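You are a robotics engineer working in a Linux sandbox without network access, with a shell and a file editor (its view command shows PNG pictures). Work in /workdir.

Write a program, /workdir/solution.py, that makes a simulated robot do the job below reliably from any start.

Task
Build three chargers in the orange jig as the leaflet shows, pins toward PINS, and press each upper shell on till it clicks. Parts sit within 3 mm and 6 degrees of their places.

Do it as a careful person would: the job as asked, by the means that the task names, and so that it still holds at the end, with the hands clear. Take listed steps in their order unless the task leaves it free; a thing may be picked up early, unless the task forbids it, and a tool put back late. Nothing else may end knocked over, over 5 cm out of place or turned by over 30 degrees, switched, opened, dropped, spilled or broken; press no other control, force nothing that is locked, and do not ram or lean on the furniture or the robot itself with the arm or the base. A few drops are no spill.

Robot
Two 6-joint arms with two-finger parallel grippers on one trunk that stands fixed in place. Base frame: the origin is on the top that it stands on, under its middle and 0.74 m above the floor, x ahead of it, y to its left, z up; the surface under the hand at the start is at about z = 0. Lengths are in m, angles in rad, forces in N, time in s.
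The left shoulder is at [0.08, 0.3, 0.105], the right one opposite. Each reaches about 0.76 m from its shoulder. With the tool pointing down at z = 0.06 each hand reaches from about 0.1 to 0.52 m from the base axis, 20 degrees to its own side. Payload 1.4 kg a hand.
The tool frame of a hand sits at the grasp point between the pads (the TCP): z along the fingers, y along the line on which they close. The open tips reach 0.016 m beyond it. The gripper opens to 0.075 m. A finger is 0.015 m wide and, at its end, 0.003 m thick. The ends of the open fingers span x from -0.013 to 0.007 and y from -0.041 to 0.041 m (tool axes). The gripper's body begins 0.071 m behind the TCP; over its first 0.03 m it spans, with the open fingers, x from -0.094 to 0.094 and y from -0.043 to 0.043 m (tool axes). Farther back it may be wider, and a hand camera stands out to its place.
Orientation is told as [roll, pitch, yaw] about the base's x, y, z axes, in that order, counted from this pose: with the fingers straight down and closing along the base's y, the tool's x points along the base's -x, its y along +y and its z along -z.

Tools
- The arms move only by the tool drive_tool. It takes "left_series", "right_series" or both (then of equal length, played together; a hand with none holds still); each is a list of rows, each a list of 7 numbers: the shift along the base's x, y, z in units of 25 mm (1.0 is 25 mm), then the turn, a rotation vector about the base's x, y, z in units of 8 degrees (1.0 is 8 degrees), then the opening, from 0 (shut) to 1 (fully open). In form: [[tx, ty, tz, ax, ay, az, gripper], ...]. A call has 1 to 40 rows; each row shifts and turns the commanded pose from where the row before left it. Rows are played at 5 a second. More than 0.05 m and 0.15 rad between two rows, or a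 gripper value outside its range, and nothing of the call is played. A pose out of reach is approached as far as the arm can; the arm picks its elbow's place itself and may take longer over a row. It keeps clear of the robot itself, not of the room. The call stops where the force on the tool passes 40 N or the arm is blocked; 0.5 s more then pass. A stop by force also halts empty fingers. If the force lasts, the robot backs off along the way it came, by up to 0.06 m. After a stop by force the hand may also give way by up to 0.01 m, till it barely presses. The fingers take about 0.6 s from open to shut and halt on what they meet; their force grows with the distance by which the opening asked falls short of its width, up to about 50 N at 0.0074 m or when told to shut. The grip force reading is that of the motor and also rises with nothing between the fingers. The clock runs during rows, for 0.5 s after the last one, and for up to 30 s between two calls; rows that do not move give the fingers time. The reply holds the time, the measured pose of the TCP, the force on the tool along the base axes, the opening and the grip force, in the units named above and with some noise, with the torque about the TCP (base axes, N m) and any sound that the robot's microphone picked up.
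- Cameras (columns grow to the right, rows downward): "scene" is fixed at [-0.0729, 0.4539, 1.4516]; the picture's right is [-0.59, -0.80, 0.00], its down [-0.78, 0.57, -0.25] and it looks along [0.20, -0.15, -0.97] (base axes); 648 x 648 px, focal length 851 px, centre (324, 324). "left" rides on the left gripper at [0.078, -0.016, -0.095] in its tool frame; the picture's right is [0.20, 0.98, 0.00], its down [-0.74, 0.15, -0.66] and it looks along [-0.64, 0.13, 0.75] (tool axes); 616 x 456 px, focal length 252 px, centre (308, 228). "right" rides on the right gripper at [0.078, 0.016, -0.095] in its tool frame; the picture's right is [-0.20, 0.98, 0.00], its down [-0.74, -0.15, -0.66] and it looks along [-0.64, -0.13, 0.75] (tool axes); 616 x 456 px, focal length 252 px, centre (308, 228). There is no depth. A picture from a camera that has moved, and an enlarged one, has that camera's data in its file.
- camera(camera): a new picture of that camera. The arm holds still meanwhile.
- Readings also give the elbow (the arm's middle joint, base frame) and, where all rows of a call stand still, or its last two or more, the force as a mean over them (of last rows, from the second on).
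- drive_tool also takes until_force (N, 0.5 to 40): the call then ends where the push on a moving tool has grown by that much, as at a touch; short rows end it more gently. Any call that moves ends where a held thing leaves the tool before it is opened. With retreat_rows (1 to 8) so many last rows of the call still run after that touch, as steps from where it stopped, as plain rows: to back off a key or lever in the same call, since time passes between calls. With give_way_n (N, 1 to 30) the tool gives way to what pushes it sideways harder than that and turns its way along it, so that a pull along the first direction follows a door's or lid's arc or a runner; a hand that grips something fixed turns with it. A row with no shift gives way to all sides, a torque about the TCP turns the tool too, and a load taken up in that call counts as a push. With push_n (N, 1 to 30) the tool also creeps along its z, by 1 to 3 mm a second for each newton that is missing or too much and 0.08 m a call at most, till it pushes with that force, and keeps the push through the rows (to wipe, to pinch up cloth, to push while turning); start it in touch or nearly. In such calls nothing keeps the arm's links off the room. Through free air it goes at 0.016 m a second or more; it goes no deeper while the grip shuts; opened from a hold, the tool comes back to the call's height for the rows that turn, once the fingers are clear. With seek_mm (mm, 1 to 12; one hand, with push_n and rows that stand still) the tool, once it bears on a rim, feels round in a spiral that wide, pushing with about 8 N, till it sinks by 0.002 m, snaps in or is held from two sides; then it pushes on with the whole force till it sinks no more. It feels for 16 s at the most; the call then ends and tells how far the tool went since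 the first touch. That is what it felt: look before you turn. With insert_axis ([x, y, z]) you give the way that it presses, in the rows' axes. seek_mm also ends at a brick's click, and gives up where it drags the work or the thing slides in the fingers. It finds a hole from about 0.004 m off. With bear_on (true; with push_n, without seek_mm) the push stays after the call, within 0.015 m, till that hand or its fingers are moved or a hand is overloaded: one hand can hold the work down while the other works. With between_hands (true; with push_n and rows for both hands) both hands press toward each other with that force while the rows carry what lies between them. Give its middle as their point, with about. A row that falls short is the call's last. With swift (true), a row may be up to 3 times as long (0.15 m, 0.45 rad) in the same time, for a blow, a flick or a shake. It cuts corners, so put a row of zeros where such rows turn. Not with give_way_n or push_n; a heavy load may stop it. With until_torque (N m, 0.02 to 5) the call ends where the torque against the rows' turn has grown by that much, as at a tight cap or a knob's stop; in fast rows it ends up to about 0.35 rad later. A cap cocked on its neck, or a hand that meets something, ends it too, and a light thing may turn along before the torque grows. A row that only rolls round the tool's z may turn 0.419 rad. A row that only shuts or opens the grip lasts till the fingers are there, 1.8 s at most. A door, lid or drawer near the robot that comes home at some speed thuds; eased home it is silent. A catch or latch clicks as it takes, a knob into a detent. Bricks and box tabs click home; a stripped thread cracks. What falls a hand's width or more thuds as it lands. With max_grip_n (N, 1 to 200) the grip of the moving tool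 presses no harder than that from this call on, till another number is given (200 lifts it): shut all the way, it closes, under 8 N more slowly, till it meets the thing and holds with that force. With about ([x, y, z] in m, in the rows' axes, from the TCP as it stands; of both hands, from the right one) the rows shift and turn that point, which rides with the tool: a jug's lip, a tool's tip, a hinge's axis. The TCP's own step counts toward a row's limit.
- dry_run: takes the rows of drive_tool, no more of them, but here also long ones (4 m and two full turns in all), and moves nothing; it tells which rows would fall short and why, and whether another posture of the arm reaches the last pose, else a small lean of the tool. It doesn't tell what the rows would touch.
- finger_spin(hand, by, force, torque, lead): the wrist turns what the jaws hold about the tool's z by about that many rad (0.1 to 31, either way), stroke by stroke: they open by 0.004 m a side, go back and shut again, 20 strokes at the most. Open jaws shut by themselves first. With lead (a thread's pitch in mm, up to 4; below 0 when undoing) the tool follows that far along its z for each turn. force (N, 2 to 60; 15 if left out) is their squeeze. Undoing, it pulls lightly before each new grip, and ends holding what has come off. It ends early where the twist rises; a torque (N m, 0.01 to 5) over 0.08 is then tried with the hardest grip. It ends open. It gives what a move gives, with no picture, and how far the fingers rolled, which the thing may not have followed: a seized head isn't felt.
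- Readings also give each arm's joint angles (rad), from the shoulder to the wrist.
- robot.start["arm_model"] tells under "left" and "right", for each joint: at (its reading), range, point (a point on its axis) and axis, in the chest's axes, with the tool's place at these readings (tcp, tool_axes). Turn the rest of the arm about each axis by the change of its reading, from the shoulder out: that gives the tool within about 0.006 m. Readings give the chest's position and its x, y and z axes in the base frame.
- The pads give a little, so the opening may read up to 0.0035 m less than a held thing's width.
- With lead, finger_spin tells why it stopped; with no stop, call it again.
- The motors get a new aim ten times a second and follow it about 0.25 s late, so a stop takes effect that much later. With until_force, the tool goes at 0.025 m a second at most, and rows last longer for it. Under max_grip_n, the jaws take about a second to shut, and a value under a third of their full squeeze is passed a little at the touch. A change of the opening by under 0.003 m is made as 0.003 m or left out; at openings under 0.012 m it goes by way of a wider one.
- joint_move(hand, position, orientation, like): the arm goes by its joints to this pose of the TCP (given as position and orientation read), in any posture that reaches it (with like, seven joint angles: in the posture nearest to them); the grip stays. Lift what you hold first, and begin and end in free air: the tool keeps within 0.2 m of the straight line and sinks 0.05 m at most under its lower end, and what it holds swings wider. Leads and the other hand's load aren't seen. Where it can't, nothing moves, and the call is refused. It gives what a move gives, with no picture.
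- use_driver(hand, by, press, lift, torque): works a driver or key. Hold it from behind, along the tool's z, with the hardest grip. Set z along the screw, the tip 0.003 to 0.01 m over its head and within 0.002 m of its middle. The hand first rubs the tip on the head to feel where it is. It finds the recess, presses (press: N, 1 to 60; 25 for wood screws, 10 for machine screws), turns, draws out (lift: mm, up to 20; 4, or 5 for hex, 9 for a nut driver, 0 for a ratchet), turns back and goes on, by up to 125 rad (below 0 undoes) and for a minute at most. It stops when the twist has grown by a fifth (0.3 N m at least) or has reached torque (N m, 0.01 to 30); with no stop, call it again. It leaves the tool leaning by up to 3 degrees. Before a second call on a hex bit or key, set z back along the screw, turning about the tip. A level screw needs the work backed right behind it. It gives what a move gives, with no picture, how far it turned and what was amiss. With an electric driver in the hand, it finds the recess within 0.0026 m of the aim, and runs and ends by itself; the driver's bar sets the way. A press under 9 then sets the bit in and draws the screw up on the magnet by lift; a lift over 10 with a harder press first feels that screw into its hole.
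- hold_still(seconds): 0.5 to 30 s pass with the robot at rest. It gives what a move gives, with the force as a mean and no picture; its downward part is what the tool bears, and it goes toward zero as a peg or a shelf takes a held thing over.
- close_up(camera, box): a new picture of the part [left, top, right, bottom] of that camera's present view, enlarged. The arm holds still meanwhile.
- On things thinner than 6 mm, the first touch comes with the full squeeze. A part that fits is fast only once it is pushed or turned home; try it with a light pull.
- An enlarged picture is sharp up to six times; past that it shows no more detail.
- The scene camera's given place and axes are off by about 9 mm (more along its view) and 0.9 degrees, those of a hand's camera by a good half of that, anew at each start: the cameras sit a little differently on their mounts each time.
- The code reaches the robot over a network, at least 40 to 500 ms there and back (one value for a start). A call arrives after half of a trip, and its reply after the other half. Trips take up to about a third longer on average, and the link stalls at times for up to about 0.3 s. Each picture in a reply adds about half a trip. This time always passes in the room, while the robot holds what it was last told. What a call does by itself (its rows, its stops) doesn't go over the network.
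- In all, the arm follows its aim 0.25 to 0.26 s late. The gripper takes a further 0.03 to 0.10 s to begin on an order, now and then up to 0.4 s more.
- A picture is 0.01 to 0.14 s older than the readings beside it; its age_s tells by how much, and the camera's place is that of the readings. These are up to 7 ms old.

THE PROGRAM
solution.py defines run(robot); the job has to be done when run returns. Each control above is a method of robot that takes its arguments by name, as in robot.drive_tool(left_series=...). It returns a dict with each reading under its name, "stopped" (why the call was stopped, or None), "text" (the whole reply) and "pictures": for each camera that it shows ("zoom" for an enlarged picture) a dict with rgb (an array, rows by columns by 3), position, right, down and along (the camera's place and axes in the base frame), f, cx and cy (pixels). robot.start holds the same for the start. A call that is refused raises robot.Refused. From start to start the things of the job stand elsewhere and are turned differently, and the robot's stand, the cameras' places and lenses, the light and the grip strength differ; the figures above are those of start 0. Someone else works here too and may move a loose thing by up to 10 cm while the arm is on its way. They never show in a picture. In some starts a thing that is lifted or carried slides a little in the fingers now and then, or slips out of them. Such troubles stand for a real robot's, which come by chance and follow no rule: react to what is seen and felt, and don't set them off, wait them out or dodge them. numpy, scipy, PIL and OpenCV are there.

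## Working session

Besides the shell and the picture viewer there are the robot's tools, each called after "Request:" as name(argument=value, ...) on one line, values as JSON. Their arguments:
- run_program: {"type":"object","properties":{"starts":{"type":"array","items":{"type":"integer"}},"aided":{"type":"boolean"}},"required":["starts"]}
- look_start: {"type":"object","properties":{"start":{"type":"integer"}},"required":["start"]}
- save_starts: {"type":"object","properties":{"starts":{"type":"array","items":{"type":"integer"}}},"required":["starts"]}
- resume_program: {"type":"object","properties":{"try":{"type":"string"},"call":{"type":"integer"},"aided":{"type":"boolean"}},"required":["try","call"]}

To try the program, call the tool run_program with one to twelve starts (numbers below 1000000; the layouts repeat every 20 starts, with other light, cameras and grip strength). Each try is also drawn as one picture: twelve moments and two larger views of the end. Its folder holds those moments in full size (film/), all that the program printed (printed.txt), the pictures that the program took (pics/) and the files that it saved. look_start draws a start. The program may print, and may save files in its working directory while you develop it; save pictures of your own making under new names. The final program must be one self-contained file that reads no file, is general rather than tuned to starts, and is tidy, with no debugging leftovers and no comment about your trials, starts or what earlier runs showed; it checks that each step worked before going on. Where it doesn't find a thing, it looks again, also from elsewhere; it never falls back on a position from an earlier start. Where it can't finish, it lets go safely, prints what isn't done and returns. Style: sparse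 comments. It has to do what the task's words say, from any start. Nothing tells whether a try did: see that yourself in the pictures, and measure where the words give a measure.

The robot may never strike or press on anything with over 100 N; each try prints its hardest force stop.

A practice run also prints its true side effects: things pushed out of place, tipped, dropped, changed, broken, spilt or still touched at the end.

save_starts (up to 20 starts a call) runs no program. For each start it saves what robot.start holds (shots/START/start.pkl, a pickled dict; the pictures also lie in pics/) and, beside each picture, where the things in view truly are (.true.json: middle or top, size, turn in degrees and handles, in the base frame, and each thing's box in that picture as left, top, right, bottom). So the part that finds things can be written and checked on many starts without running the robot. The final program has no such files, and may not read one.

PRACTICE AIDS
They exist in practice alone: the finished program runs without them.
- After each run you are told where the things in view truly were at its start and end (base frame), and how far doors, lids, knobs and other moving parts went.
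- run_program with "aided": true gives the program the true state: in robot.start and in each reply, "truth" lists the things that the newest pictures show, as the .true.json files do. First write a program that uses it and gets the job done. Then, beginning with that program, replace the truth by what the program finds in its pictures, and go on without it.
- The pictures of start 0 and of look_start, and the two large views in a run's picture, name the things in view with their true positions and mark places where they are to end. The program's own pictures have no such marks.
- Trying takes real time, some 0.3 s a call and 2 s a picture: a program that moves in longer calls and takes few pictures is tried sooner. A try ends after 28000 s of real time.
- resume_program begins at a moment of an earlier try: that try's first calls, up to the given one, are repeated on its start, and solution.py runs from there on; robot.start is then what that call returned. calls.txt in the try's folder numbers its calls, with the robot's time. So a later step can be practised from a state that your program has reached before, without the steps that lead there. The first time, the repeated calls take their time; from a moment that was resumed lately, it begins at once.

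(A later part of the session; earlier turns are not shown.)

```bash
cd /workdir && cat src/c_vision.py src/d_arm.py
```

```text
# ---------------------------------------------------------------- vision

# How far a pose may be off in each of its six ways.
RESTING = (8, 8, 2.5, 0.012, 0.012, 0.1)
ASTRAY = (8, 8, 5, 0.02, 0.02, 0.1)
FIRM = (1, 0.5, 1, 0.006, 0.015, 0.008)
SLID = (3, 0.5, 3, 0.012, 0.05, 0.012)
FALLEN = (4, 3, 4, 0.15, 0.12, 0.08)


def tone(rgb):
    return np.log(np.maximum(rgb, 0) + 20.0)


def greenish(rgb):
    return (rgb[..., 1] > 1.35 * rgb[..., 0] + 3) & (rgb[..., 1] > 1.15 * rgb[..., 2])


@dataclass
class Fit:
    at: np.ndarray
    doubt: np.ndarray   # covariance of a shift and turn in the thing's own frame
    share: float        # of the expected edge points, how many were found
    count: int

    @property
    def found(self):
        return self.share * self.count

    @property
    def evidence(self):
        return (self.share - 0.5) * self.count


class View:
    """A picture, the camera's pose, and the things that are expected in it."""

    def __init__(self, raw, camera=None, things=()):
        self.smooth = cv2.GaussianBlur(np.asarray(raw["rgb"], np.float32), (0, 0), 0.7)
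        self.f = raw["f"]
        self.centre = np.array([raw["cx"], raw["cy"]]) - 0.5
        self.size = np.array(self.smooth.shape[1::-1])
        self.told = frame(raw["position"], [raw["right"], raw["down"], raw["along"]])
        self.camera = self.told if camera is None else camera
        self.things = list(things)
        self.gradients = {}

    def project(self, pts):
        pts = put(inv(self.camera), pts)
        return self.f * pts[..., :2] / np.maximum(pts[..., 2:], 1e-3) + self.centre

    def rays(self, uv):
        rays = np.concatenate([(uv - self.centre) / self.f, np.ones(uv.shape[:-1] + (1,))], -1)
        return unit(rays) @ self.camera[:3, :3].T

    def onto(self, uv, height):
        """Where pixels lie on a level plane."""
        rays, eye = self.rays(uv), self.camera[:3, 3]
        return eye + rays * (height - eye[2]) / np.minimum(rays[..., 2:], -0.05)

    def scale(self, at):
        return self.f / np.linalg.norm((at - self.camera)[:3, 3])

    def gap(self, thing, A, B):
        """How far a thing at one pose shows from itself at another, across the line of sight."""
        return np.ptp([self.project(put(at, thing.shape.pts)) for at in (A, B)], axis=0).max() / self.scale(A)

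    def inside(self, uv, margin=0):
        return ((uv >= margin) & (uv <= self.size - 1 - margin)).all(-1)

    def sample(self, uv):
        return cv2.remap(self.smooth, uv.astype(np.float32), None, cv2.INTER_LINEAR, borderMode=cv2.BORDER_REPLICATE)

    def colours(self, pts):
        """The colours at points, and which of them are in the picture."""
        uv = self.project(pts)
        return self.sample(uv.reshape(-1, uv.shape[-2], 2)).reshape(pts.shape), self.inside(uv)

    def trace(self, things, uv):
        """Depth, colour and the number of the thing that each pixel should show."""
        rays = self.rays(uv)
        depth, owner = np.full(len(rays), 1e4), np.full(len(rays), -1)
        colour = np.tile(np.array(GROUND, float), (len(rays), 1))
        for k, thing in enumerate(things):
            d, c = thing.shape.cast(put(inv(thing.at), self.camera[:3, 3]), rays @ thing.at[:3, :3], thing.at[2, :3])
            hit = d < depth
            depth[hit], colour[hit], owner[hit] = d[hit], c[hit], k
        return depth, colour, owner

    def unlikeness(self, thing, at):
        """How much the picture differs from a thing's colours at a pose; more than one if it is mostly hidden."""
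        uv = self.project(put(at, thing.shape.pts))
        blur = 1.3 * self.scale(at) * 40 / np.ptp(uv, axis=0)
        uv = np.dstack(np.meshgrid(*np.linspace(uv.min(0), uv.max(0), 40).T))
        whole = self.trace([Thing(thing.shape, at)], uv.reshape(-1, 2))[2] == 0
        _, colour, owner = self.trace(self.with_thing(thing, at), uv.reshape(-1, 2))
        seen = self.inside(uv) & (owner == 0).reshape(40, 40)
        if seen.sum() <= 0.4 * whole.sum():
            return 2
        soft = lambda rgb: cv2.GaussianBlur(rgb * seen[..., None], (0, 0), blur[0], sigmaY=blur[1])[seen]
        weight = soft(np.ones((40, 40, 3)))
        error = tone(soft(self.sample(uv)) / weight) - tone(soft(colour.reshape(40, 40, 3)) / weight)
        red, green, blue = error.mean(0)
        return np.linalg.norm([error.std(0).mean(), 0.25 * (green + 0.2), 0.2 * (red - blue)])

    def shows(self, part, fit):
        return fit.share > 0.7 and fit.count >= 20 and self.unlikeness(part, fit.at) < part.kind.unlike

    def with_thing(self, thing, at):
        return [Thing(thing.shape, at)] + [t for t in self.things if t is not thing]

    def edge_points(self, shape, at, gap):
        """Points along the edges that face the camera, their normals in the picture, and their edges' numbers."""
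        eye = put(inv(at), self.camera[:3, 3])
        a, b, n1, n2, bevel = np.split(shape.edges, [3, 6, 9, 12], axis=1)
        f1, f2 = ((eye - a) * n1).sum(1), ((eye - a) * n2).sum(1)
        reach = np.linalg.norm(np.cross(unit(b - a), eye - a), axis=1)
        ahead = inv(self.camera) @ at
        seen = (np.maximum(f1, f2) > 0) & (put(ahead, a)[:, 2] > 10) & (put(ahead, b)[:, 2] > 10)
        # A broken edge shows at its outer line against the background, else at its lower line.
        inward = np.where(np.minimum(f1, f2) > 0.05 * reach, n1[:, 2] > n2[:, 2], np.abs(f1) > np.abs(f2))
        shift = -bevel * np.where(inward[:, None], n1, n2)
        a, b = (a + shift)[seen], (b + shift)[seen]
        along = self.project(put(at, b)) - self.project(put(at, a))
        count = ((np.linalg.norm(along, axis=1) - 2) // gap).clip(0, 150).astype(int)
        edge = np.repeat(np.arange(len(a)), count)
        t = (np.arange(len(edge)) - np.repeat(np.cumsum(count) - count, count) + 0.7) / (count[edge] + 0.4)
        pts = a[edge] + t[:, None] * (b - a)[edge]
        keep = self.inside(self.project(put(at, pts)), 4)
        return pts[keep], unit(along[edge])[keep] @ [[0, 1], [-1, 0]], edge[keep]

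    def edges(self, thing, at, gap=None):
        """The edge points of a thing that would show at this pose, with the step in tone across each."""
        gap = gap or np.clip(thing.shape.size.max() * self.scale(at) / 10, 3, 6)
        pts, normal, edge = self.edge_points(thing.shape, at, gap)
        uv, far = self.project(put(at, pts)), np.linalg.norm(put(at, pts) - self.camera[:3, 3], axis=1)
        aside = 1.2 + 0.5 * self.f / far[:, None]
        sides = np.vstack([uv - aside * normal, uv + aside * normal])
        depth, colour, owner = self.trace(self.with_thing(thing, at), sides)
        depth, colour, owner = depth.reshape(2, -1), colour.reshape(2, -1, 3), owner.reshape(2, -1)
        slack = 1.5 + 4 * aside[:, 0] * far / self.f
        mine = ((owner == 0) & (np.abs(depth - far) < slack)).any(0) & (depth.min(0) > far - slack)
        step = tone(colour[1]) - tone(colour[0])
        keep = mine & (np.linalg.norm(step, axis=1) > 0.3)
        return pts[keep], normal[keep], step[keep], edge[keep]

    def hits(self, uv, normal, step, reach):
        """The offsets along each normal at which the expected step peaks, and their quality from 0 to 1."""
        offsets = np.arange(-reach - 1.5, reach + 1.6, 0.5)
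        line = uv[:, None] + offsets[:, None] * normal[:, None]
        along = (normal @ [[0, 1], [-1, 0]])[:, None]
        colour = sum(self.sample(line + s * along) for s in (-2.2, -0.7, 0.7, 2.2)) / 4
        before, after = colour[:, :-4], colour[:, 4:]
        change, way = (after - before) / ((before + after) / 2 + 20), unit(step)[:, None]
        strength = (change * way).sum(2)
        strength = np.minimum(strength, 2 * strength - 0.5 * np.linalg.norm(change, axis=2))
        slope = ((after - before) * way).sum(2)
        left, mid, right = slope[:, :-2], slope[:, 1:-1], slope[:, 2:]
        peak = (mid > left) & (mid >= right) & (mid > 3)
        quality = np.where(peak, strength[:, 1:-1] / (0.12 + 0.2 * np.linalg.norm(step, axis=1)[:, None]), 0).clip(0)
        at = offsets[3:-3] + 0.25 * (left - right) / np.where(peak, left - 2 * mid + right, -1)
        best = np.argsort(-quality, axis=1)[:, :3]
        quality = np.take_along_axis(quality, best, 1)
        quality = quality / np.maximum(quality[:, :1], 1)
        return np.take_along_axis(at, best, 1), np.where(quality > 0.15, quality, 0)

    def fit(self, thing, at, slack, reaches=(7, 4, 2)):
        """Moves a thing from `at` till its edges lie on those pictured; `slack` is its doubt in each of six ways."""
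        x, prior = np.zeros(6), np.diag(1 / np.square(slack))
        for reach in reaches:
            T = at @ pose(x[:3], x[3:])
            pts, normal, step, edge = self.edges(thing, T)
            if len(pts) < 6:
                return Fit(at, np.linalg.inv(prior), 0, 0)
            offsets, quality = self.hits(self.project(put(T, pts)), normal, step, reach)
            J = slopes(lambda d: (self.project(put(T @ pose(d[:3], d[3:]), pts)) * normal).sum(1), 6)
            # The errors along one edge are alike, so a long edge counts for less than its points.
            worth = np.minimum(1, (4 / np.bincount(edge)[edge]) ** 0.5)
            for blur in np.geomspace(0.6 * reach, max(0.6, 0.2 * reach), 7):
                like = quality * np.exp(-0.5 * (offsets / blur) ** 2)
                miss = (like * offsets).sum(1) / (like.sum(1) + 1e-9)
                weight = worth * like.sum(1) / (like.sum(1) + 0.15) / blur ** 2
                H = prior + J.T @ (J * weight[:, None])
                change = np.linalg.solve(H, J.T @ (weight * miss) - prior @ x)
                x, offsets = x + change, offsets - (J @ change)[:, None]
        found = np.minimum(1, 2 * (quality * (np.abs(offsets) < 1.2)).max(1))
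        return Fit(at @ pose(x[:3], x[3:]), np.linalg.inv(H), float(found.mean()), len(pts))

    def scores(self, thing, at, poses, blur):
        """How well the edges that show at one pose fit the picture under each of many poses near it."""
        if blur not in self.gradients:
            soft = tone(cv2.GaussianBlur(self.smooth, (0, 0), blur))
            self.gradients[blur] = np.dstack([cv2.Sobel(soft, cv2.CV_32F, *d) for d in ((1, 0), (0, 1))]) * blur / 3
        pts, normal, step, _ = self.edges(thing, at, gap=3 * blur)
        size = np.linalg.norm(step, axis=1, keepdims=True)
        probe = (normal[:, :, None] * unit(step)[:, None]).reshape(-1, 6) / (0.12 + 0.2 * size)
        scores = []
        for some in np.array_split(poses, len(poses) // 1000 + 1):
            uv = self.project(pts @ some[:, :3, :3].transpose(0, 2, 1) + some[:, None, :3, 3])
            ok = self.inside(uv)
            column, row = np.rint(uv * ok[..., None]).astype(int).transpose(2, 0, 1)
            seen = np.einsum("nkc,kc->nk", self.gradients[blur][row, column], probe.astype(np.float32))
            scores.append((np.tanh(seen) * ok).sum(1) / (len(pts) + 5))
        return np.concatenate(scores)

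    def best_fit(self, thing, groups, slack, blur, most=3):
        """Fits a thing from the likeliest of many poses, which come in groups of similar ones."""
        ranked = []
        for poses in groups:
            scores = self.scores(thing, poses[len(poses) // 2], poses, blur)
            ranked.append((scores.max(), poses[scores.argmax()]))
        ranked.sort(key=lambda entry: -entry[0])
        fits = [self.fit(thing, at, slack, (2.5 * blur, 4, 2)) for _, at in ranked[:most]]
        return max(fits, key=lambda fit: fit.evidence)

    def search(self, thing, at, slack, spread, headings=(0,)):
        """Finds a thing that lies within `spread` of a pose and within 15 degrees of one of the headings."""
        blur = float(np.clip(round(2 * self.scale(at)) / 2, 1, 4))
        step = 1.5 * blur / self.scale(at)
        shifts = np.array([flat(x, y, 0) for x, y, _ in box(span(spread, step), span(spread, step), [0])]) - np.eye(4)
        turns = span(0.27, min(0.13, 3 * step / thing.shape.size.max()))
        groups = [np.concatenate([at @ flat(0, 0, 0, h + turn) + shifts for turn in turns]) for h in headings]
        return self.best_fit(thing, groups, slack, blur, most=4)

    def sweep(self, thing, heading=0):
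        """Finds a big thing from a camera whose own pose is far off."""
        steps = span(0.24, 0.015)
        swings = np.array([self.camera @ pose(turn=s) @ inv(self.camera) for s in box(steps, steps, [0])])
        ray = (thing.at - self.camera)[:3, 3]
        groups = [np.concatenate([swings @ pose(far * ray) @ thing.at @ flat(0, 0, 0, heading + yaw)
                                  for yaw in span(0.11, 0.035)]) for far in (-0.06, 0, 0.06)]
        return self.best_fit(thing, groups, (20, 20, 20, 0.1, 0.1, 0.1), blur=3)

    def slid(self, part, spread, tilt):
        """Fits a part that may have slid and pitched between the fingers."""
        about = pose(part.kind.tips)
        shifts = [pose(s) @ about for s in box(span(spread, 1.5), [0], span(spread, 1.5))]
        groups = [np.array([part.at @ s @ pose(turn=(0, t, 0)) @ inv(about) for s in shifts]) for t in span(tilt, 0.08)]
        return self.best_fit(part, groups, SLID, blur=3)

    def on_level(self, thing, height):
        """Fits a thing that stands level at a known height, which pins down how far off it is."""
        top = thing.shape.centre * [1, 1, 2]
        middle = self.onto(self.project(put(thing.at, top)), height + top[2])
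        at = flat(*middle, yaw_of(thing.at)) @ pose(-top)
        return self.fit(thing, at, (1.5, 1, 0.1, 0.003, 0.003, 0.02), (5, 3, 2))

    def patches(self, kind):
        """Poses of the patches that stand out in a kind's tint and have about its size."""
        bright = tone(self.smooth) @ np.array(kind.tint, np.float32)
        length, breadth, height = kind.shape.size
        eye, found = self.camera[:3, 3], []
        for level in np.linspace(np.median(bright), bright.max(), 12)[1:-1]:
            for outline in cv2.findContours((bright > level).astype(np.uint8), cv2.RETR_LIST, cv2.CHAIN_APPROX_SIMPLE)[0]:
                if cv2.contourArea(outline) < 20:
                    continue
                pts = self.onto(outline[:, 0].astype(float), TRAY_FLOOR + 0.6 * height)
                (x, y), sides, _ = cv2.minAreaRect(pts[:, :2].astype(np.float32))
                slant = np.hypot(x - eye[0], y - eye[1]) / eye[2]
                extra = np.sort(sides) - np.sort([length, breadth])
                fits = (extra < 8 + height * slant).all() and max(sides) > 0.8 * max(length, breadth) and extra[0] > -22
                if fits and slant < 1.8 and all(apart(flat(x, y, 0), other) > 5 for other in found):
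                    found.append(flat(x, y, TRAY_FLOOR))
        return found

    def strays(self, thing, spread):
        """Places near a thing's last pose that show its colour rather than those of the known things, best first."""
        u, v = np.meshgrid(span(spread, 1.5), span(spread, 1.5))
< truncated lines 269-309 >
...""

    JOINTS = [0, 1, 3, 4, 5, 6]
    WEIGHTS = np.array([1, 1, 1, 200, 200, 200])

    def __init__(self, model, chest):
        self.rest = np.array(model["at"])[self.JOINTS]
        self.low, self.high = np.array(model["range"])[self.JOINTS].T
        self.points = put(chest, np.array(model["point"])[self.JOINTS] * 1000)
        self.axes = unit(np.array(model["axis"])[self.JOINTS]) @ chest[:3, :3].T
        self.tool = chest @ frame(model["tcp"], model["tool_axes"])

    def forward(self, q):
        """The tool's pose, and how each joint shifts and turns it."""
        T, spots = np.eye(4), []
        for point, axis, angle in zip(self.points, self.axes, q - self.rest):
            spots.append((put(T, point), T[:3, :3] @ axis))
            step = pose(turn=axis * angle)
            step[:3, 3] = point - step[:3, :3] @ point
            T = T @ step
        T = T @ self.tool
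        points, axes = np.array(spots).transpose(1, 0, 2)
        return T, np.vstack([np.cross(axes, T[:3, 3] - points).T, axes.T])

    def solve(self, goal, q, offset=0):
        """Joint angles for a tool pose, and by how much they miss it; the joints truly stand `offset` further."""
        for _ in range(25):
            T, J = self.forward(q + offset)
            miss = shift_between(T, goal) * self.WEIGHTS
            if np.linalg.norm(miss) < 0.01:
                break
            J = J * self.WEIGHTS[:, None]
            step = np.linalg.solve(J.T @ J + 30 * np.eye(6), J.T @ miss)
            q = np.clip(q + step / max(1, 2.5 * np.abs(step).max()), self.low, self.high)
        return q, np.linalg.norm(miss)


class Arm:
    """Moves a hand to true poses, learning how its readings err and how its joints trail their aim."""

    # Errors of the readings: the base's shift, the tool's shift, the joints' offsets, the joints' play.
    DOUBT = np.r_[12, 12, 1.5, 2, 2, 2, 0.025, 0.015, 0.02, 0.04, 0.04, 0.04, 0.003, 0.002, 0.002, 0.003, 0.003, 0.003]
    FRICTION = np.array([4, 11, 7, 5, 6, 6]) / 1000
    SCATTER = np.array([1.3, 2.8, 3.2, 2.8, 2, 2]) / 1000
    TRAVEL, SQUEEZE = 80, 32

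    def __init__(self, robot, name):
        self.robot, self.name = robot, name
        start = robot.start
        self.chain = Chain(start["arm_model"][name], frame(start["chest position"], start["chest axes"]))
        self.base = self.chain.points[0] * [1, 1, 0]
        self.error, self.doubt = np.zeros(18), np.diag(self.DOUBT ** 2)
        self.sag = self.sag_aloft = np.zeros(6)
        self.friction = self.FRICTION
        self.q = self.q_seen = self.chain.rest
        self.held = self.hold = self.grip = None
        self.clicked, self.clear = False, {}
        self.take(start)
        self.aim, self.opening = self.q, min(self.width, 75)
        self.mount = inv(self.read) @ View(start["pictures"][name]).told

    def call(self, control, **arguments):
        try:
            return getattr(self.robot, control)(**arguments)
        except self.robot.Refused as refusal:
            raise Trouble(f"{control} was refused: {refusal}") from refusal

    def take(self, reply):
        self.reply = reply
        turn = Rot.from_euler("xyz", reply[self.name + "_orientation"]).as_rotvec()
        self.read = pose(np.array(reply[self.name + "_position"]) * 1000, turn) @ FINGERS_DOWN
        self.q = self.chain.solve(self.read, np.array(reply[self.name + "_joint angles"])[Chain.JOINTS])[0]
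        self.width = reply[self.name + "_width"] * 1000
        self.clicked |= any(line.startswith("heard") and ("snap" in line or "click" in line)
                            for line in reply.get("text", "").splitlines())
        if self.held:
            self.held.at = self.tool() @ self.grip

    def holds(self):
        return self.held is not None and -4 < self.width - self.held.kind.width < 2

    def regrip(self, at, play=(20, 1.2, 20, 0.03, 1, 0.015)):
        """Notes where the held part is, as far as the fingers, which keep it square, allow for that."""
        off = twist(self.hold @ inv(self.tool()) @ at).clip(np.negative(play), play)
        self.grip = inv(self.hold) @ pose(off[:3], off[3:])
        self.held.at = self.tool() @ self.grip

    def tool(self, change=0):
        e = self.error + change
        return pose(e[:3]) @ self.chain.forward(self.q + e[6:12] + e[12:])[0] @ pose(e[3:6])

    def joints_for(self, goal, near=None):
        e = self.error
        if near is None:
            near = np.array([-self.bearing(goal), 0.5, 1.3, 1.3, np.pi / 2, 0])
        return self.chain.solve(pose(-e[:3]) @ goal @ pose(-e[3:6]), near, e[6:12] + e[12:])

    def bearing(self, T):
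        return np.arctan2(T[1, 3] - self.base[1], T[0, 3] - self.base[0])

    def reaches(self, goal):
        """Whether the hand gets to a pose with some room to spare, and to travel height over it."""
        outward = np.array([np.cos(self.bearing(goal)), np.sin(self.bearing(goal)), 0])
        inner, aloft = pose(-12 * outward) @ goal, raised(goal, self.TRAVEL - goal[2, 3])
        for T in (pose(15 * outward) @ goal, inner, aloft):
            q, miss = self.joints_for(T)
            if miss > 0.5 or (np.minimum(q - self.chain.low, self.chain.high - q) < 0.06).any():
                return False
        if apart(goal, pose(self.base)) > 290 and goal[0, 3] > 210:
            return True
        key = np.rint(goal[:3] * [10, 10, 10, 0.2]).astype(int).tobytes()
        if key not in self.clear:
            path = self.line(aloft, 120) + [self.joints_for(inner)[0]]
            reply = self.call("dry_run", **{self.name + "_series": self.rows(path, split=False)})
            self.clear[key] = "robot's body" not in reply["text"]
        return self.clear[key]

    def learn(self, thing_at, fit, ways=slice(6)):
        """Corrects the readings by a thing of known pose that was fitted from the present camera pose."""
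        in_tool = inv(self.tool()) @ fit.at
        miss = lambda change: twist(inv(self.tool(change) @ in_tool) @ thing_at)[ways]
        noise = (fit.doubt + np.diag([0.1, 0.1, 0.1, 0.001, 0.001, 0.001]) ** 2)[ways, ways]
        change = np.zeros(18)
        for _ in range(2):
            H = slopes(lambda d: miss(change + d), 18)
            gain = self.doubt @ H.T @ np.linalg.inv(H @ self.doubt @ H.T + noise)
            change = gain @ (H @ change - miss(change))
        self.error, self.doubt = self.error + change, self.doubt - gain @ H @ self.doubt

    def picture(self, focus=None):
        """A view through the hand's camera, enlarged on the points given."""
        kept = np.r_[np.ones(12), 0.8 * np.exp(-np.abs(self.q - self.q_seen).max() / 0.2) * np.ones(6)]
        self.error, self.q_seen = kept * self.error, self.q
        self.doubt = self.doubt * np.outer(kept, kept) + np.diag((1.0002 - kept ** 2) * self.DOUBT ** 2)
        if focus is None:
            raw = self.call("camera", camera=self.name)["pictures"][self.name]
        else:
            whole = View(self.robot.start["pictures"][self.name], self.tool() @ self.mount)
            uv = whole.project(focus)
            half = whole.size / 2 * np.clip(((np.ptp(uv, axis=0) + 30) / whole.size).max(), 0.4, 1)
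            middle = np.clip((uv.min(0) + uv.max(0)) / 2, half, whole.size - half)
            corners = [int(round(v)) for v in np.r_[middle - half, middle + half]]
            raw = self.call("close_up", camera=self.name, box=corners)["pictures"]["zoom"]
        return View(raw, self.tool() @ self.mount, [Thing(finger_shape(self.width), self.tool())])

    def calibrate(self):
        """Finds how the camera sits on the hand from the outline of the fingers; tells whether they showed well."""
        for opening, shift in ((75, 6), (30, 1), (75, 0.5)):
            self.open(opening)
            view = self.picture(put(self.tool(), box((7, -20), (-48, 48), (FINGERTIP, -25))))
            fingers = view.things[0]
            steps = span(2.5 * shift, 1.5)
            shifts = box(steps, steps, [0])
            groups = [np.array([pose(view.camera[:3, :3] @ np.add(s, (0, 0, z))) @ fingers.at for s in shifts])
                      for z in span(2 * shift, 3)]
            fit = view.best_fit(fingers, groups, [shift] * 3 + [0.004] * 3, blur=3)
            if fit.share < 0.65:
                return False
            self.mount = inv(fit.at) @ view.camera
        return True

    def rows(self, path, split=True):
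        """The rows that take the aim through joint angles."""
        rows, last = [], self.chain.forward(self.aim)[0]
        for q in path:
            T = self.chain.forward(q)[0]
            step = shift_between(last, T)
            parts = 1 + split * int(max(np.linalg.norm(step[:3]) / 45, np.linalg.norm(step[3:]) / 0.14))
            rows += [np.r_[step[:3] / 25 / parts, np.degrees(step[3:]) / 8 / parts, self.opening / 75].tolist()] * parts
            last = T
        return rows

    def play(self, path, opening=None, lag=40, **options):
        """Drives the aim through joint angles and then sets the fingers; the hand may end `lag` off its aim."""
        path = np.clip(path, self.chain.low + 0.01, self.chain.high - 0.01)
        rows = self.rows(path)
        self.aim, self.opening = path[-1], self.opening if opening is None else opening
        rows.append([0] * 6 + [self.opening / 75])
        short = False
        for first in range(0, len(rows), 40):
            self.take(self.call("drive_tool", **{self.name + "_series": rows[first:first + 40]}, **options))
            short |= "out of reach" in self.reply["text"]
            if self.reply["stopped"]:
                self.aim = self.q
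                raise Trouble(f"the {self.name} arm {self.reply['stopped']}")
        off = np.linalg.norm(shift_between(self.read, self.chain.forward(self.aim)[0]) * Chain.WEIGHTS)
        if short or off > lag:
            self.aim = self.q + self.sag
        if off > lag:
            raise Trouble(f"the {self.name} arm fell short")

    def reach_for(self, q, joints=True, via=(), free=True):
        """Moves the chosen joints to q, aiming beyond it by their friction."""
        start = self.q
        way = np.sign(q - (via[-1] if len(via) else start)) * joints
        aim = np.where(joints, q + self.sag + way * self.friction, start + self.sag)
        self.play([v + self.sag for v in via] + [aim])
        if free:
            short = np.clip((q - self.q) * joints, -0.015, 0.015)
            self.sag = np.clip(self.sag + 0.35 * short, -0.04, 0.04)
            self.friction = np.clip(self.friction + 0.1 * way * short, 0.4 * self.FRICTION, 2.5 * self.FRICTION)

    def line(self, goal, speed, start=None):
        """Joint angles on the way to a pose, swinging round the arm's base; `speed` is in mm a row."""
        q = self.q if start is None else start
        ends = [self.chain.forward(j)[0] for j in (q, self.joints_for(goal)[0])]
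        bearings = [self.bearing(T) for T in ends]
        A, B = [flat(0, 0, 0, -b) @ pose(-self.base) @ T for b, T in zip(bearings, ends)]
        step, swing = shift_between(A, B), bearings[1] - bearings[0]
        yaws = [yaw_of(T @ FINGERS_DOWN) for T in (A, B)]
        lean = twist(inv(flat(0, 0, 0, -yaws[0]) @ A) @ flat(0, 0, 0, -yaws[1]) @ B)[3:]
        length = np.linalg.norm(np.r_[step[:3], swing * max(A[0, 3], B[0, 3]), 250 * np.diff(yaws), 250 * lean])
        path = []
        for t in np.linspace(0, 1, int(1.3 * length / speed) + 2)[1:]:
            t = t - 0.6 * np.sin(2 * np.pi * t) / (2 * np.pi)
            T = flat(0, 0, 0, t * (yaws[1] - yaws[0])) @ A @ pose(turn=t * lean)
            T[:3, 3] = A[:3, 3] + t * step[:3]
            q = self.chain.solve(flat(*self.base, bearings[0] + t * swing) @ T, q)[0]
            path.append(q)
        return path

    def go(self, goal, speed=6, free=True):
        path = self.line(goal, speed)
        self.reach_for(path[-1], via=path[:-1], free=free)

    def travel(self, goal):
        """Goes up to travel height, across, and down to the goal."""
        path = [self.q]
        if self.tool()[2, 3] < self.TRAVEL - 5:
            path += self.line(raised(self.tool(), self.TRAVEL - self.tool()[2, 3]), 14)
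        path += self.line(raised(goal, max(0, self.TRAVEL - goal[2, 3])), 28, path[-1])
        if goal[2, 3] < self.TRAVEL:
            path += self.line(goal, 12, path[-1])
        self.reach_for(path[-1], via=path[1:-1])
        self.sag_aloft = self.sag

    def miss(self, goal, point):
        return shift_between(self.tool() @ point, goal @ point)

    def nudge(self, goal, point, weights, free=True):
        """A small step toward a pose, by those joints that promise the least error at `point` of the tool."""
        if np.linalg.norm(self.miss(goal, point) * [1, 1, 1, 100, 100, 100]) > 20:
            return self.go(goal, free=free)
        T, J = self.chain.forward(self.q)
        J[:3] += np.cross(J[3:].T, T[:3, :3] @ point[:3, 3]).T
        J, miss = J * np.array(weights)[:, None], self.miss(goal, point) * weights
        options = []
        for joints in np.array(list(itertools.product((False, True), repeat=6)))[1:]:
            step = np.linalg.lstsq(J * joints, miss, rcond=None)[0]
            scatter = np.square(J * joints * self.SCATTER).sum()
            options.append((np.square(J @ step - miss).sum() + scatter, step, joints))
        _, step, joints = min(options, key=lambda option: option[0])
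        rest = shift_between(self.tool(np.pad(step, 6)) @ point, goal @ point) * weights
        self.reach_for(self.q + step + np.linalg.lstsq(J * joints, rest, rcond=None)[0], joints, free=free)

    def settle(self, goal, point, weights, tries=6, free=True):
        """Nudges till the weighted error is under one."""
        for _ in range(tries):
            if np.linalg.norm(self.miss(goal, point) * weights) < 1:
                break
            self.nudge(goal, point, weights, free)

    def creep(self, goal, point, weights):
        """Goes down to a pose in short steps, each corrected sideways, unless something holds the hand up."""
        depth = max(0, -self.miss(goal, point)[2])
        for height in np.linspace(depth, 0, int(depth / 3.2) + 2)[1:]:
            self.nudge(raised(goal, height), point, weights * [1, 1, 2, 2, 2, 1], free=False)
            if self.miss(raised(goal, height), point)[2] < -6:
                break

    def press(self, force):
        """Pushes down, harder step by step, till it clicks or the push reaches `force`, and lifts off."""
        top = self.chain.forward(self.aim)[0]
        below = lambda depth: self.chain.solve(raised(top, -depth), self.aim)[0]
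        for depth in range(20, 100, 6):
            self.play([below(depth)] * 3, lag=150)
            if self.clicked or self.reply[self.name + "_force"][2] > force:
                break
        self.play([below(d) for d in np.linspace(depth, -12, 8)])

    def open(self, opening):
        if abs(opening - self.opening) > 1:
            self.play([self.q + self.sag], opening, max_grip_n=self.SQUEEZE)
```

```bash
cd /workdir && sed -n 265,305p src/c_vision.py; sed -n 1,8p src/d_arm.py; cat dbg.py
```

```text
    def strays(self, thing, spread):
        """Places near a thing's last pose that show its colour rather than those of the known things, best first."""
        u, v = np.meshgrid(span(spread, 1.5), span(spread, 1.5))
        uv = self.project(put(flat(*thing.at[:2, 3], 20, yaw_of(thing.at)), np.dstack([u, v, 0 * u])))
        rgb, uv = self.sample(uv).reshape(-1, 3), uv.reshape(-1, 2)
        _, expected, owner = self.trace(self.things, uv)
        expected[owner < 0] = np.where(greenish(rgb)[:, None], MAT, TRAY)[owner < 0]
        seen = tone(rgb) - np.median((tone(rgb) - tone(expected))[self.inside(uv)], axis=0)
        off = lambda colour: np.linalg.norm(seen - tone(colour), axis=1).clip(0.2, 0.9)
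        gain = off(expected) - np.min([off(solid.top) for solid in thing.shape.solids], axis=0)
        gain = (gain.clip(-0.1) * self.inside(uv)).reshape(u.shape)
        length, breadth = thing.shape.size[:2] / 6
        soft = lambda k: cv2.GaussianBlur(gain, (0, 0), k * length, sigmaY=k * breadth, borderType=cv2.BORDER_CONSTANT)
        gain = (soft(1) - 0.7 * soft(2.5)).ravel()
        for _ in range(3):
            k = gain.argmax()
            if gain[k] > 0.02:
                yield uv[k]
            gain[np.hypot((u - u.flat[k]) / length, (v - v.flat[k]) / breadth).ravel() < 3] = 0

    def leaning(self, thing, pixel, heights):
        """Fits a thing whose middle shows near a pixel and that has turned by up to 60 degrees since its last pose."""
        shape, longest = thing.shape, thing.shape.size.max()
        step = np.clip(longest / 12, 2, 5)
        steps, fine = span(0.25 * longest, step), min(0.125, 3 * step / longest)
        middles = np.array([self.onto(pixel, z) + (x, y, 0) for x, y, z in box(steps, steps, heights)])
        shifts = np.array([pose(middle) for middle in middles]) - np.eye(4)
        turned = lambda turn: pose(turn=turn) @ flat(0, 0, 0, yaw_of(thing.at)) @ pose(-shape.centre)
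        turns = [turn for turn in np.array(box(*[span(1, 3 * fine)] * 3)) if np.linalg.norm(turn) < 1]
        groups = (np.concatenate([turned(turn + tweak) + shifts for tweak in box(*[(-fine, 0, fine)] * 3)]) for turn in turns)
        blur = round(step * self.scale(pose(middles[0])) / 1.5)
        return self.polish(thing, self.best_fit(thing, groups, FALLEN, blur, most=20))

    def polish(self, thing, fit):
        """Starts a fit anew from poses all round it, and keeps the best that stays above the table."""
        kicks = np.vstack([np.diag(FALLEN), -np.diag(FALLEN)])
        for _ in range(3):
            fits = [self.fit(thing, fit.at @ pose(kick[:3], kick[3:]), FALLEN, (10, 5, 2)) for kick in kicks]
            fit = max(fits + [fit], key=lambda f: f.evidence + 2 * min(0, lowest(thing, f.at) + 2))
        return fit
# ---------------------------------------------------------------- the arms

class Chain:
    """An arm's kinematics, from the model that the robot gives at the start."""

    JOINTS = [0, 1, 3, 4, 5, 6]
    WEIGHTS = np.array([1, 1, 1, 200, 200, 200])



# ---- development hooks
import pickle as _pk, time as _time, sys as _sys, traceback as _tb
np.set_printoptions(precision=2, suppress=True, linewidth=200)
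_LOG = open("log.txt", "w"); _T0 = _time.time(); _REC = dict(calls=[], fits=[]); _N = [0]
def _log(*a): print(f"{_N[0]:4d} {_time.time()-_T0:6.0f}", *a, file=_LOG, flush=True)
_K = np.array([1, 1, 1, 1e3, 1e3, 1e3])
def _f(v): return " ".join(f"{x:.1f}" if i < 3 else f"{x:.0f}" for i, x in enumerate(np.asarray(v) * _K))
class _Robot:
    def __init__(s, r):
        s.r, s.start, s.Refused = r, r.start, r.Refused
        _REC["start"] = {k: v for k, v in r.start.items()}
    def __getattr__(s, name):
        def call(**kw):
            rep = getattr(s.r, name)(**kw); _N[0] += 1
            rec = dict(rep); rec["pictures"] = {k: {a: b for a, b in p.items() if a != "rgb"} for k, p in rep.get("pictures", {}).items()}
            _REC["calls"].append((name, kw, rec))
            for p in rep.get("pictures", {}).values(): p["n"] = _N[0]
            ex = [l for l in rep["text"].split("\n") if l and not l.startswith(("left_", "right_", "chest", "time_s")) and "joints allow" not in l]
            if ex and name not in ("camera", "close_up", "dry_run"): _log("  TEXT", ex, rep["stopped"])
            return rep
        return call
def _wrap(cls, name, after=None, before=None):
    f = getattr(cls, name)
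    def g(self, *a, **k):
        if before: before(self, *a, **k)
        r = f(self, *a, **k)
        if after: after(self, r, *a, **k)
        return r
    setattr(cls, name, g)
def _name(t): return t.kind.name if t.kind else "jig" if len(t.shape.solids) > 20 else "fingers"
_depth = [0]
def _vinit(s, r, raw, *a, **k): s.n = raw.get("n", 0)
_wrap(View, "__init__", _vinit)
def _rec(s, thing, fit, how):
    _REC["fits"].append(dict(n=s.n, name=_name(thing), at=fit.at, was=thing.at, share=fit.share, count=fit.count, camera=s.camera, how=how,
        things=[(_name(t), t.at) for t in s.things if t is not thing], width=2 * (s.things[0].shape.pts[:, 1].max() - 28) if s.things else 0))
    _log(f"    {how} #{s.n} {_name(thing)} {fit.share:.2f}/{fit.count} at {fit.at[:3,3]} d {_f(twist(inv(thing.at) @ fit.at))}")
def _b(s, *a, **k): _depth[0] += 1
def _a(s, r, thing, *a, **k):
    _depth[0] -= 1
    if s.f > 300 or r.share > 0.65 or not thing.kind: _rec(s, thing, r, "best")
_wrap(View, "best_fit", _a, _b)
_wrap(View, "fit", lambda s, r, thing, *a, **k: _depth[0] or _rec(s, thing, r, "fit"))
_wrap(Station, "hand_for", lambda s, r, arm, bay, off: setattr(arm, "_seat", s.seat(arm.held.kind, bay)))
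def _rf(s, r, q, joints=True, via=(), free=True):
    if s.held and hasattr(s, "_seat") and apart(s._seat, s.held.at) < 20:
        return _log(f"   {s.name[0]} move{len(via)} {''.join(str(int(j)) for j in np.ones(6)*joints)} OFF {_f(twist(inv(s._seat) @ s.held.at))} miss {_f(shift_between(s.read, s.chain.forward(q)[0]))} F {s.reply[s.name+'_force']}")
    _log(f"   {s.name[0]} move{len(via)} {''.join(str(int(j)) for j in np.ones(6)*joints)} at {s.tool()[:3,3].round(1)} miss {_f(shift_between(s.read, s.chain.forward(q)[0]))} | dq {((q-s.q)*1e3).round()} sag {(s.sag*1e3).round()} F {s.reply[s.name+'_force']} w {s.width:.1f}")
_wrap(Arm, "reach_for", _rf)
_wrap(Arm, "open", lambda s, r, o: _log(f"   {s.name[0]} open {o} -> {s.width:.1f} {s.reply[s.name+'_gripper_force']}"))
_wrap(Arm, "calibrate", lambda s, r: _log("mount", _f(twist(s.mount))))
for _m in ("pick", "insert", "set_down", "release", "stock", "stopover", "find_jig", "close", "recover", "hood", "confirm", "hunt"):
    if hasattr(Station, _m):
        _wrap(Station, _m, before=lambda s, *a, _m=_m, **k: _log(_m.upper(), *[getattr(x, "name", None) or (_name(x) + str(x.at[:3, 3]) if isinstance(x, Thing) else x if isinstance(x, int) else "") for x in a]))
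_wrap(Station, "sight_bay", lambda s, r, arm, bay, part: _log(f"  bay {bay} {part.kind.name} off {_f(twist(inv(s.seat(part.kind, bay)) @ part.at))}" + (f" grip {_f(twist(inv(hold(part.kind, 0, 0)  ) @ inv(arm.grip)))}" if arm.held else "")))
_wrap(Station, "seated", lambda s, r, arm, view, bay: _log(f"  SEATED {r} {_f(twist(inv(s.seat(arm.held.kind, bay)) @ arm.held.at))}"))
_wrap(View, "unlikeness", lambda s, r, thing, at: s.f > 300 and _log(f"      unlike #{s.n} {thing.kind.name} {r:.2f} yaw {yaw_of(at):.2f}"))
_wrap(Station, "confirm", lambda s, r, arm, bay, part: _log(f"  CONFIRMED {_f(twist(inv(s.seat(part.kind, bay)) @ part.at))}"))
_wrap(Station, "spot", lambda s, r, view, *a: _log("SPOT", [(p.kind.name[:3], *p.at[:3, 3].round().astype(int).tolist()) for p in s.loose]))
def _strays(s, thing, spread):
    _REC.setdefault("hunts", []).append(dict(n=s.n, name=_name(thing), was=thing.at, camera=s.camera, things=[(_name(t), t.at) for t in s.things], width=2 * (s.things[0].shape.pts[:, 1].max() - 28)))
_wrap(View, "strays", before=_strays)
_wrap(Arm, "press", lambda s, r, f: _log("PRESSED", s.clicked, s.tool()[:3, 3]))
_run = run
_print = print
def print(*a, **k):
    if "file" not in k: _log("PRINT", *a)
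    _print(*a, **k)
def run(robot):
    try: _run(_Robot(robot))
    except BaseException: _log(_tb.format_exc()); raise
    finally: _pk.dump(_REC, open("rec.pkl", "wb")); _print(f"real {_time.time()-_T0:.0f} s, cpu {_time.process_time():.0f} s")
```

```bash
cd /workdir && sed -n 1,270p src/e_job.py
```

```text
# ---------------------------------------------------------------- the job

ALL_ROUND = np.arange(12) * np.pi / 6
TIPS = flat(0, 0, FINGERTIP)


def hold(kind, turn, lean):
    """The tool's pose in the frame of a part that it grips."""
    tips = flat(*kind.tips, turn) @ pose((0, 0, 5 * abs(np.sin(lean))), (0, -lean, 0))
    return tips @ TIPS @ FINGERS_DOWN


def squared(part):
    """A part's pose with some of its roll taken out, as the closing fingers will turn it."""
    tips = pose(part.kind.tips)
    return part.at @ tips @ pose(turn=(np.clip(-0.3 * part.at[2, 1], -0.2, 0.2), 0, 0)) @ inv(tips)


def level(T, height):
    return flat(T[0, 3], T[1, 3], height, yaw_of(T))


def jig_guesses(view):
    """Where a jig-sized patch of orange shows, likeliest first."""
    x, y = np.meshgrid(np.arange(0, 640, 4.0), np.arange(-700, 700, 4.0), indexing="ij")
    rgb, seen = view.colours(np.dstack([x, y, np.full_like(x, JIG_TOP)]))
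    orange = (rgb[..., 0] > 1.4 * rgb[..., 1]) & (rgb[..., 0] > 1.6 * rgb[..., 2]) & (rgb[..., 0] > 40)
    votes = (seen * (1.0 * orange - greenish(rgb))).astype(np.float32)
    u, v = np.meshgrid(span(144, 4), span(144, 4), indexing="ij")
    yaws = span(np.pi / 2, 0.035)
    plates = [(abs(u * np.cos(a) + v * np.sin(a)) < 76) & (abs(v * np.cos(a) - u * np.sin(a)) < 118) for a in yaws]
    sums = np.array([cv2.filter2D(votes, -1, plate.astype(np.float32)) for plate in plates])
    sums[:, (x < 150) | (x > 480)] = 0
    for _ in range(2):
        k, i, j = np.unravel_index(sums.argmax(), sums.shape)
        if sums[k, i, j] > 600:
            yield flat(x[i, j], y[i, j], JIG_TOP, yaws[k])
        sums[:, np.hypot(x - x[i, j], y - y[i, j]) < 250] = 0


class Station:
    def __init__(self, robot):
        self.robot = robot
        self.arms = [Arm(robot, "left"), Arm(robot, "right")]
        self.active = None
        self.jig = None
        self.places = []
        self.loose = []
        self.bays = [{} for _ in BAYS]
        self.closed = set()

    def parts(self):
        return self.loose + [part for bay in self.bays for part in bay.values()]

    def lacking(self, kind):
        return sum(part.kind is kind for part in self.parts()) < len(BAYS)

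    def seat(self, kind, bay):
        shell = self.bays[bay].get(LOWER)
        return (shell.at if shell else self.jig.at @ flat(0, BAYS[bay], 0)) @ pose(kind.seat)

    # -- looking

    def lookout(self, arm, x, y, back=60):
        """A pose from which the hand's camera overlooks a place."""
        bearing = arm.bearing(flat(x, y, 0))
        radius = np.clip(np.hypot(x - arm.base[0], y - arm.base[1]) - back, 185, 360)
        return flat(*arm.base, bearing) @ flat(radius, 0, 135) @ FINGERS_DOWN

    def nearest(self, at):
        return min(self.arms, key=lambda arm: apart(pose(arm.base), at))

    def park(self, arm):
        arm.travel(self.lookout(arm, arm.base[0] + 100, 1.4 * arm.base[1]))

    def use(self, arm):
        if self.active not in (None, arm):
            self.park(self.active)
        self.active = arm
        return arm

    def look(self, arm, focus=None):
        view = arm.picture(focus)
        view.things += [self.jig] * (self.jig is not None) + self.parts()
        self.refresh(arm, view)
        return view

    def refresh(self, arm, view):
        view.things[0].at, view.camera = arm.tool(), arm.tool() @ arm.mount
        if arm.held:
            arm.held.at = arm.tool() @ arm.grip

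    def overlook(self, x, y):
        arm = self.use(self.nearest(flat(x, y, 0)))
        arm.travel(self.lookout(arm, x, y))
        return self.look(arm)

    def calibrate(self, arm):
        for x, y in ((400, 0), (100, 0.4), (300, -0.4), (300, 0.5)):
            arm.travel(self.lookout(arm, arm.base[0] + x, (1 + y) * arm.base[1]))
            if arm.calibrate():
                return self.park(arm)
        raise Trouble("the fingers don't show against the background")

    def first_sight(self, arm, jig, turns):
        """Fits the jig from a hand whose readings are not corrected yet."""
        for back, aside in ((20, 0), (60, 40), (20, -40)):
            self.use(arm).travel(self.lookout(arm, *put(jig.at, (0, aside, 0))[:2], back))
            view = self.look(arm)
            fit, turn = max(((view.sweep(jig, turn), turn) for turn in turns), key=lambda pair: pair[0].evidence)
            if fit.share > 0.75 and fit.count >= 40:
                jig.at = jig.at @ flat(0, 0, 0, turn)
                arm.learn(jig.at, fit)
                return True
        return False

    def find_jig(self):
        views = itertools.chain([View(self.robot.camera(camera="scene")["pictures"]["scene"])],
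                                (self.overlook(300, y) for y in (150, -150, 350, -350, 0)))
        for view in views:
            for at in jig_guesses(view):
                jig, near = Thing(jig_shape(), at), self.nearest(at)
                if self.first_sight(near, jig, (0, np.pi)):
                    self.jig = jig
                    self.first_sight(self.arms[near is self.arms[0]], jig, (0,))
                    self.places = [put(jig.at, (x, y, 0))[:2] for y in (300, -300, 200, -200, 420, -420, 0)
                                   for x in (-50, 90)]
                    return
        raise Trouble("the jig wasn't found")

    def floor_under(self, view, part):
        x, y = part.shape.size[:2] / 2 + 8
        around = [(u * x, v * y, 0) for u, v, _ in box(span(1, 0.25), span(1, 0.25), [0]) if max(abs(u), abs(v)) == 1]
        rgb, seen = view.colours(put(level(part.at, 0), around))
        return 0 if (greenish(rgb) & seen).sum() > 0.6 * seen.sum() else TRAY_FLOOR

    def facing(self, view, part, fit, slack, heading):
        """Of a fit and its reverse, the one nearer to a heading, unless the other looks clearly more like the part."""
        fits = [fit, view.fit(part, fit.at @ flat(0, 0, 0, np.pi), slack)]
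        fits.sort(key=lambda f: -np.cos(yaw_of(f.at) - heading))
        return fits[int(view.unlikeness(part, fits[0].at) > 1.15 * view.unlikeness(part, fits[1].at))]

    def spot(self, view):
        """Notes the loose parts that a view shows, after a closer look at each."""
        guesses = []
        for kind in filter(self.lacking, STEPS):
            for at in view.patches(kind):
                if apart(at, self.jig.at) < 560 and not any(covers(other, at) for other in self.parts() + [self.jig]):
                    part = Thing(kind.shape, at, kind)
                    fit = view.search(part, at, ASTRAY, 10, ALL_ROUND)
                    part.at = fit.at
                    if fit.share > 0.65 and view.unlikeness(part, fit.at) < 1.5 * kind.unlike:
                        guesses.append((fit.evidence, part))
        tried = []
        for _, part in sorted(guesses, key=lambda guess: -guess[0]):
            rivals = self.parts() + [other for other in tried if other.kind is part.kind]
            if self.lacking(part.kind) and not any(covers(other, part.at) for other in rivals):
                tried.append(part)
                view = self.look(self.active, corners(part, 10))
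                fit = view.search(part, part.at, ASTRAY, 8, ALL_ROUND)
                fit = self.facing(view, part, fit, ASTRAY, yaw_of(self.jig.at))
                if view.shows(part, fit):
                    part.at = fit.at
                    part.at = part.home = level(fit.at, self.floor_under(view, part))
                    self.loose.append(part)

    def hunt(self, part):
        """Looks round a lost part's last pose for it, as it may lie or lean on something, and notes it if it shows."""
        x, y = part.at[:2, 3]
        arm = self.use(self.nearest(part.at))
        arm.open(75)
        for back, aside in ((10, 0), (-10, 45), (40, -45)):
            arm.travel(self.lookout(arm, x, y + aside, back))
            view = self.look(arm, corners(Thing(part.shape, level(part.at, 10)), 70))
            if covers(self.jig, part.at):
                self.sight_jig(arm, view)
            for pixel in view.strays(part, 80):
                fit = view.leaning(part, pixel, (20, 30, 40) if covers(self.jig, pose(view.onto(pixel, 20))) else (10, 20))
                if view.shows(part, fit) and lowest(part, fit.at) > -6:
                    part.at, part.fallen = fit.at, True
                    return self.loose.append(part)

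    def stock(self, kind, lost=None):
        """The loose parts of a kind; looks about, first for one that was lost, while some are unknown."""
        if lost:
            self.loose.remove(lost)
            self.places.sort(key=lambda place: np.linalg.norm(place - lost.at[:2, 3]))
            self.spot(self.overlook(*lost.at[:2, 3]))
            if self.lacking(kind):
                self.hunt(lost)
        for _ in self.places:
            if not self.lacking(kind):
                break
            self.places = self.places[1:] + self.places[:1]
            self.spot(self.overlook(*self.places[-1]))
        return [part for part in self.loose if part.kind is kind]

    def sight_jig(self, arm, view):
        """Corrects an arm's readings by the jig, and tells whether that showed."""
        fit = view.fit(self.jig, self.jig.at, (4, 4, 4, 0.015, 0.015, 0.015), (10, 5, 2))
        if fit.share < 0.7:
            fit = max(fit, view.search(self.jig, self.jig.at, (5, 5, 5, 0.02, 0.02, 0.02), 12), key=lambda f: f.share)
        if fit.share < 0.6:
            fit = max(fit, view.sweep(self.jig), key=lambda f: f.evidence)
        if fit.share >= 0.5:
            arm.learn(self.jig.at, fit)
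            self.refresh(arm, view)
        return fit.share >= 0.5

    def sight_held(self, arm, view):
        """Checks how the part sits in the fingers, and follows it if it has slid."""
        part = arm.held
        if not arm.holds():
            raise Trouble(f"the {part.kind.name} slipped out")
        fit = view.fit(part, part.at, FIRM, (4, 2))
        for spread, tilt in ((3, 0.1), (9, 0.5)):
            if fit.share < 0.72:
                other = view.slid(part, spread, tilt)
                way = np.linalg.norm(twist(inv(fit.at) @ other.at) * [1, 1, 1, 35, 35, 35])
                if other.share > fit.share + min(0.1 + 0.025 * way, 0.25) and other.found > 1.1 * fit.found:
                    fit = other
        if fit.share > 0.45 and view.gap(part, part.at, fit.at) > 0.5:
            arm.regrip(fit.at)

    def sight_bay(self, arm, bay, part):
        """Looks at a bay and at the part that the hand holds or has let go there."""
        centre = self.jig.at @ flat(0, BAYS[bay], 0)
        view = self.look(arm, np.vstack([put(centre, box((-62, 62), (-30, 30), (0, 16))), corners(part)]))
        if not self.sight_jig(arm, view):
            raise Trouble("the jig doesn't show where it was")
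        if arm.held:
            self.sight_held(arm, view)
            if np.linalg.norm(twist(arm.grip @ arm.hold)[3:]) > 0.25:
                raise Trouble(f"the {part.kind.name} has tilted in the fingers")
        shell = self.bays[bay].get(LOWER)
        if shell and part.kind is not UPPER:
            shell.at = view.fit(shell, centre, (0.3, 0.3, 0.05, 0.001, 0.001, 0.003), (3, 2)).at
        return view

    def sight_loose(self, arm, part):
        for spread in (14, 32):
            view = self.look(arm, corners(part, spread))
            fit = view.search(part, part.at, FALLEN if part.fallen else RESTING, spread)
            fit = view.polish(part, fit) if part.fallen else self.facing(view, part, fit, RESTING, yaw_of(part.at))
            if fit.share >= 0.6 and view.unlikeness(part, fit.at) < 1.4 * part.kind.unlike:
                break
        else:
            raise Trouble(f"the {part.kind.name} isn't where it was")
        if part.fallen:
            part.at = fit.at
        elif np.cos(yaw_of(fit.at) - yaw_of(part.at)) < 0:
            part.at = level(fit.at, part.at[2, 3])
            raise Replan
        else:
            arm.learn(level(fit.at, part.at[2, 3]), fit, slice(2, 3))
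            part.at = level(arm.tool() @ arm.mount @ inv(view.camera) @ fit.at, part.at[2, 3])

    # -- planning

    def admits(self, arm, hand):
        """Whether an arm reaches a pose, and the gripper's body stays above the parts there."""
        body = put(hand, box((-94, 94), (-43, 43), [-71]))
        return all(p[2] > (55 if covers(self.jig, pose(p)) else 20) for p in body) and arm.reaches(hand)

    def ways(self, kind, at, leans):
        """The arms and holds with which a part at a pose can be reached, the squarest first."""
        pitch = np.arcsin(at[2, 0])
        for lean, turn in itertools.product(leans, (0, np.pi)):
            grip = hold(kind, turn, lean - np.cos(turn) * (pitch - np.clip(pitch, -0.25, 0.25)))
            for arm in sorted(self.arms, key=lambda a: apart(pose(a.base), at)):
```

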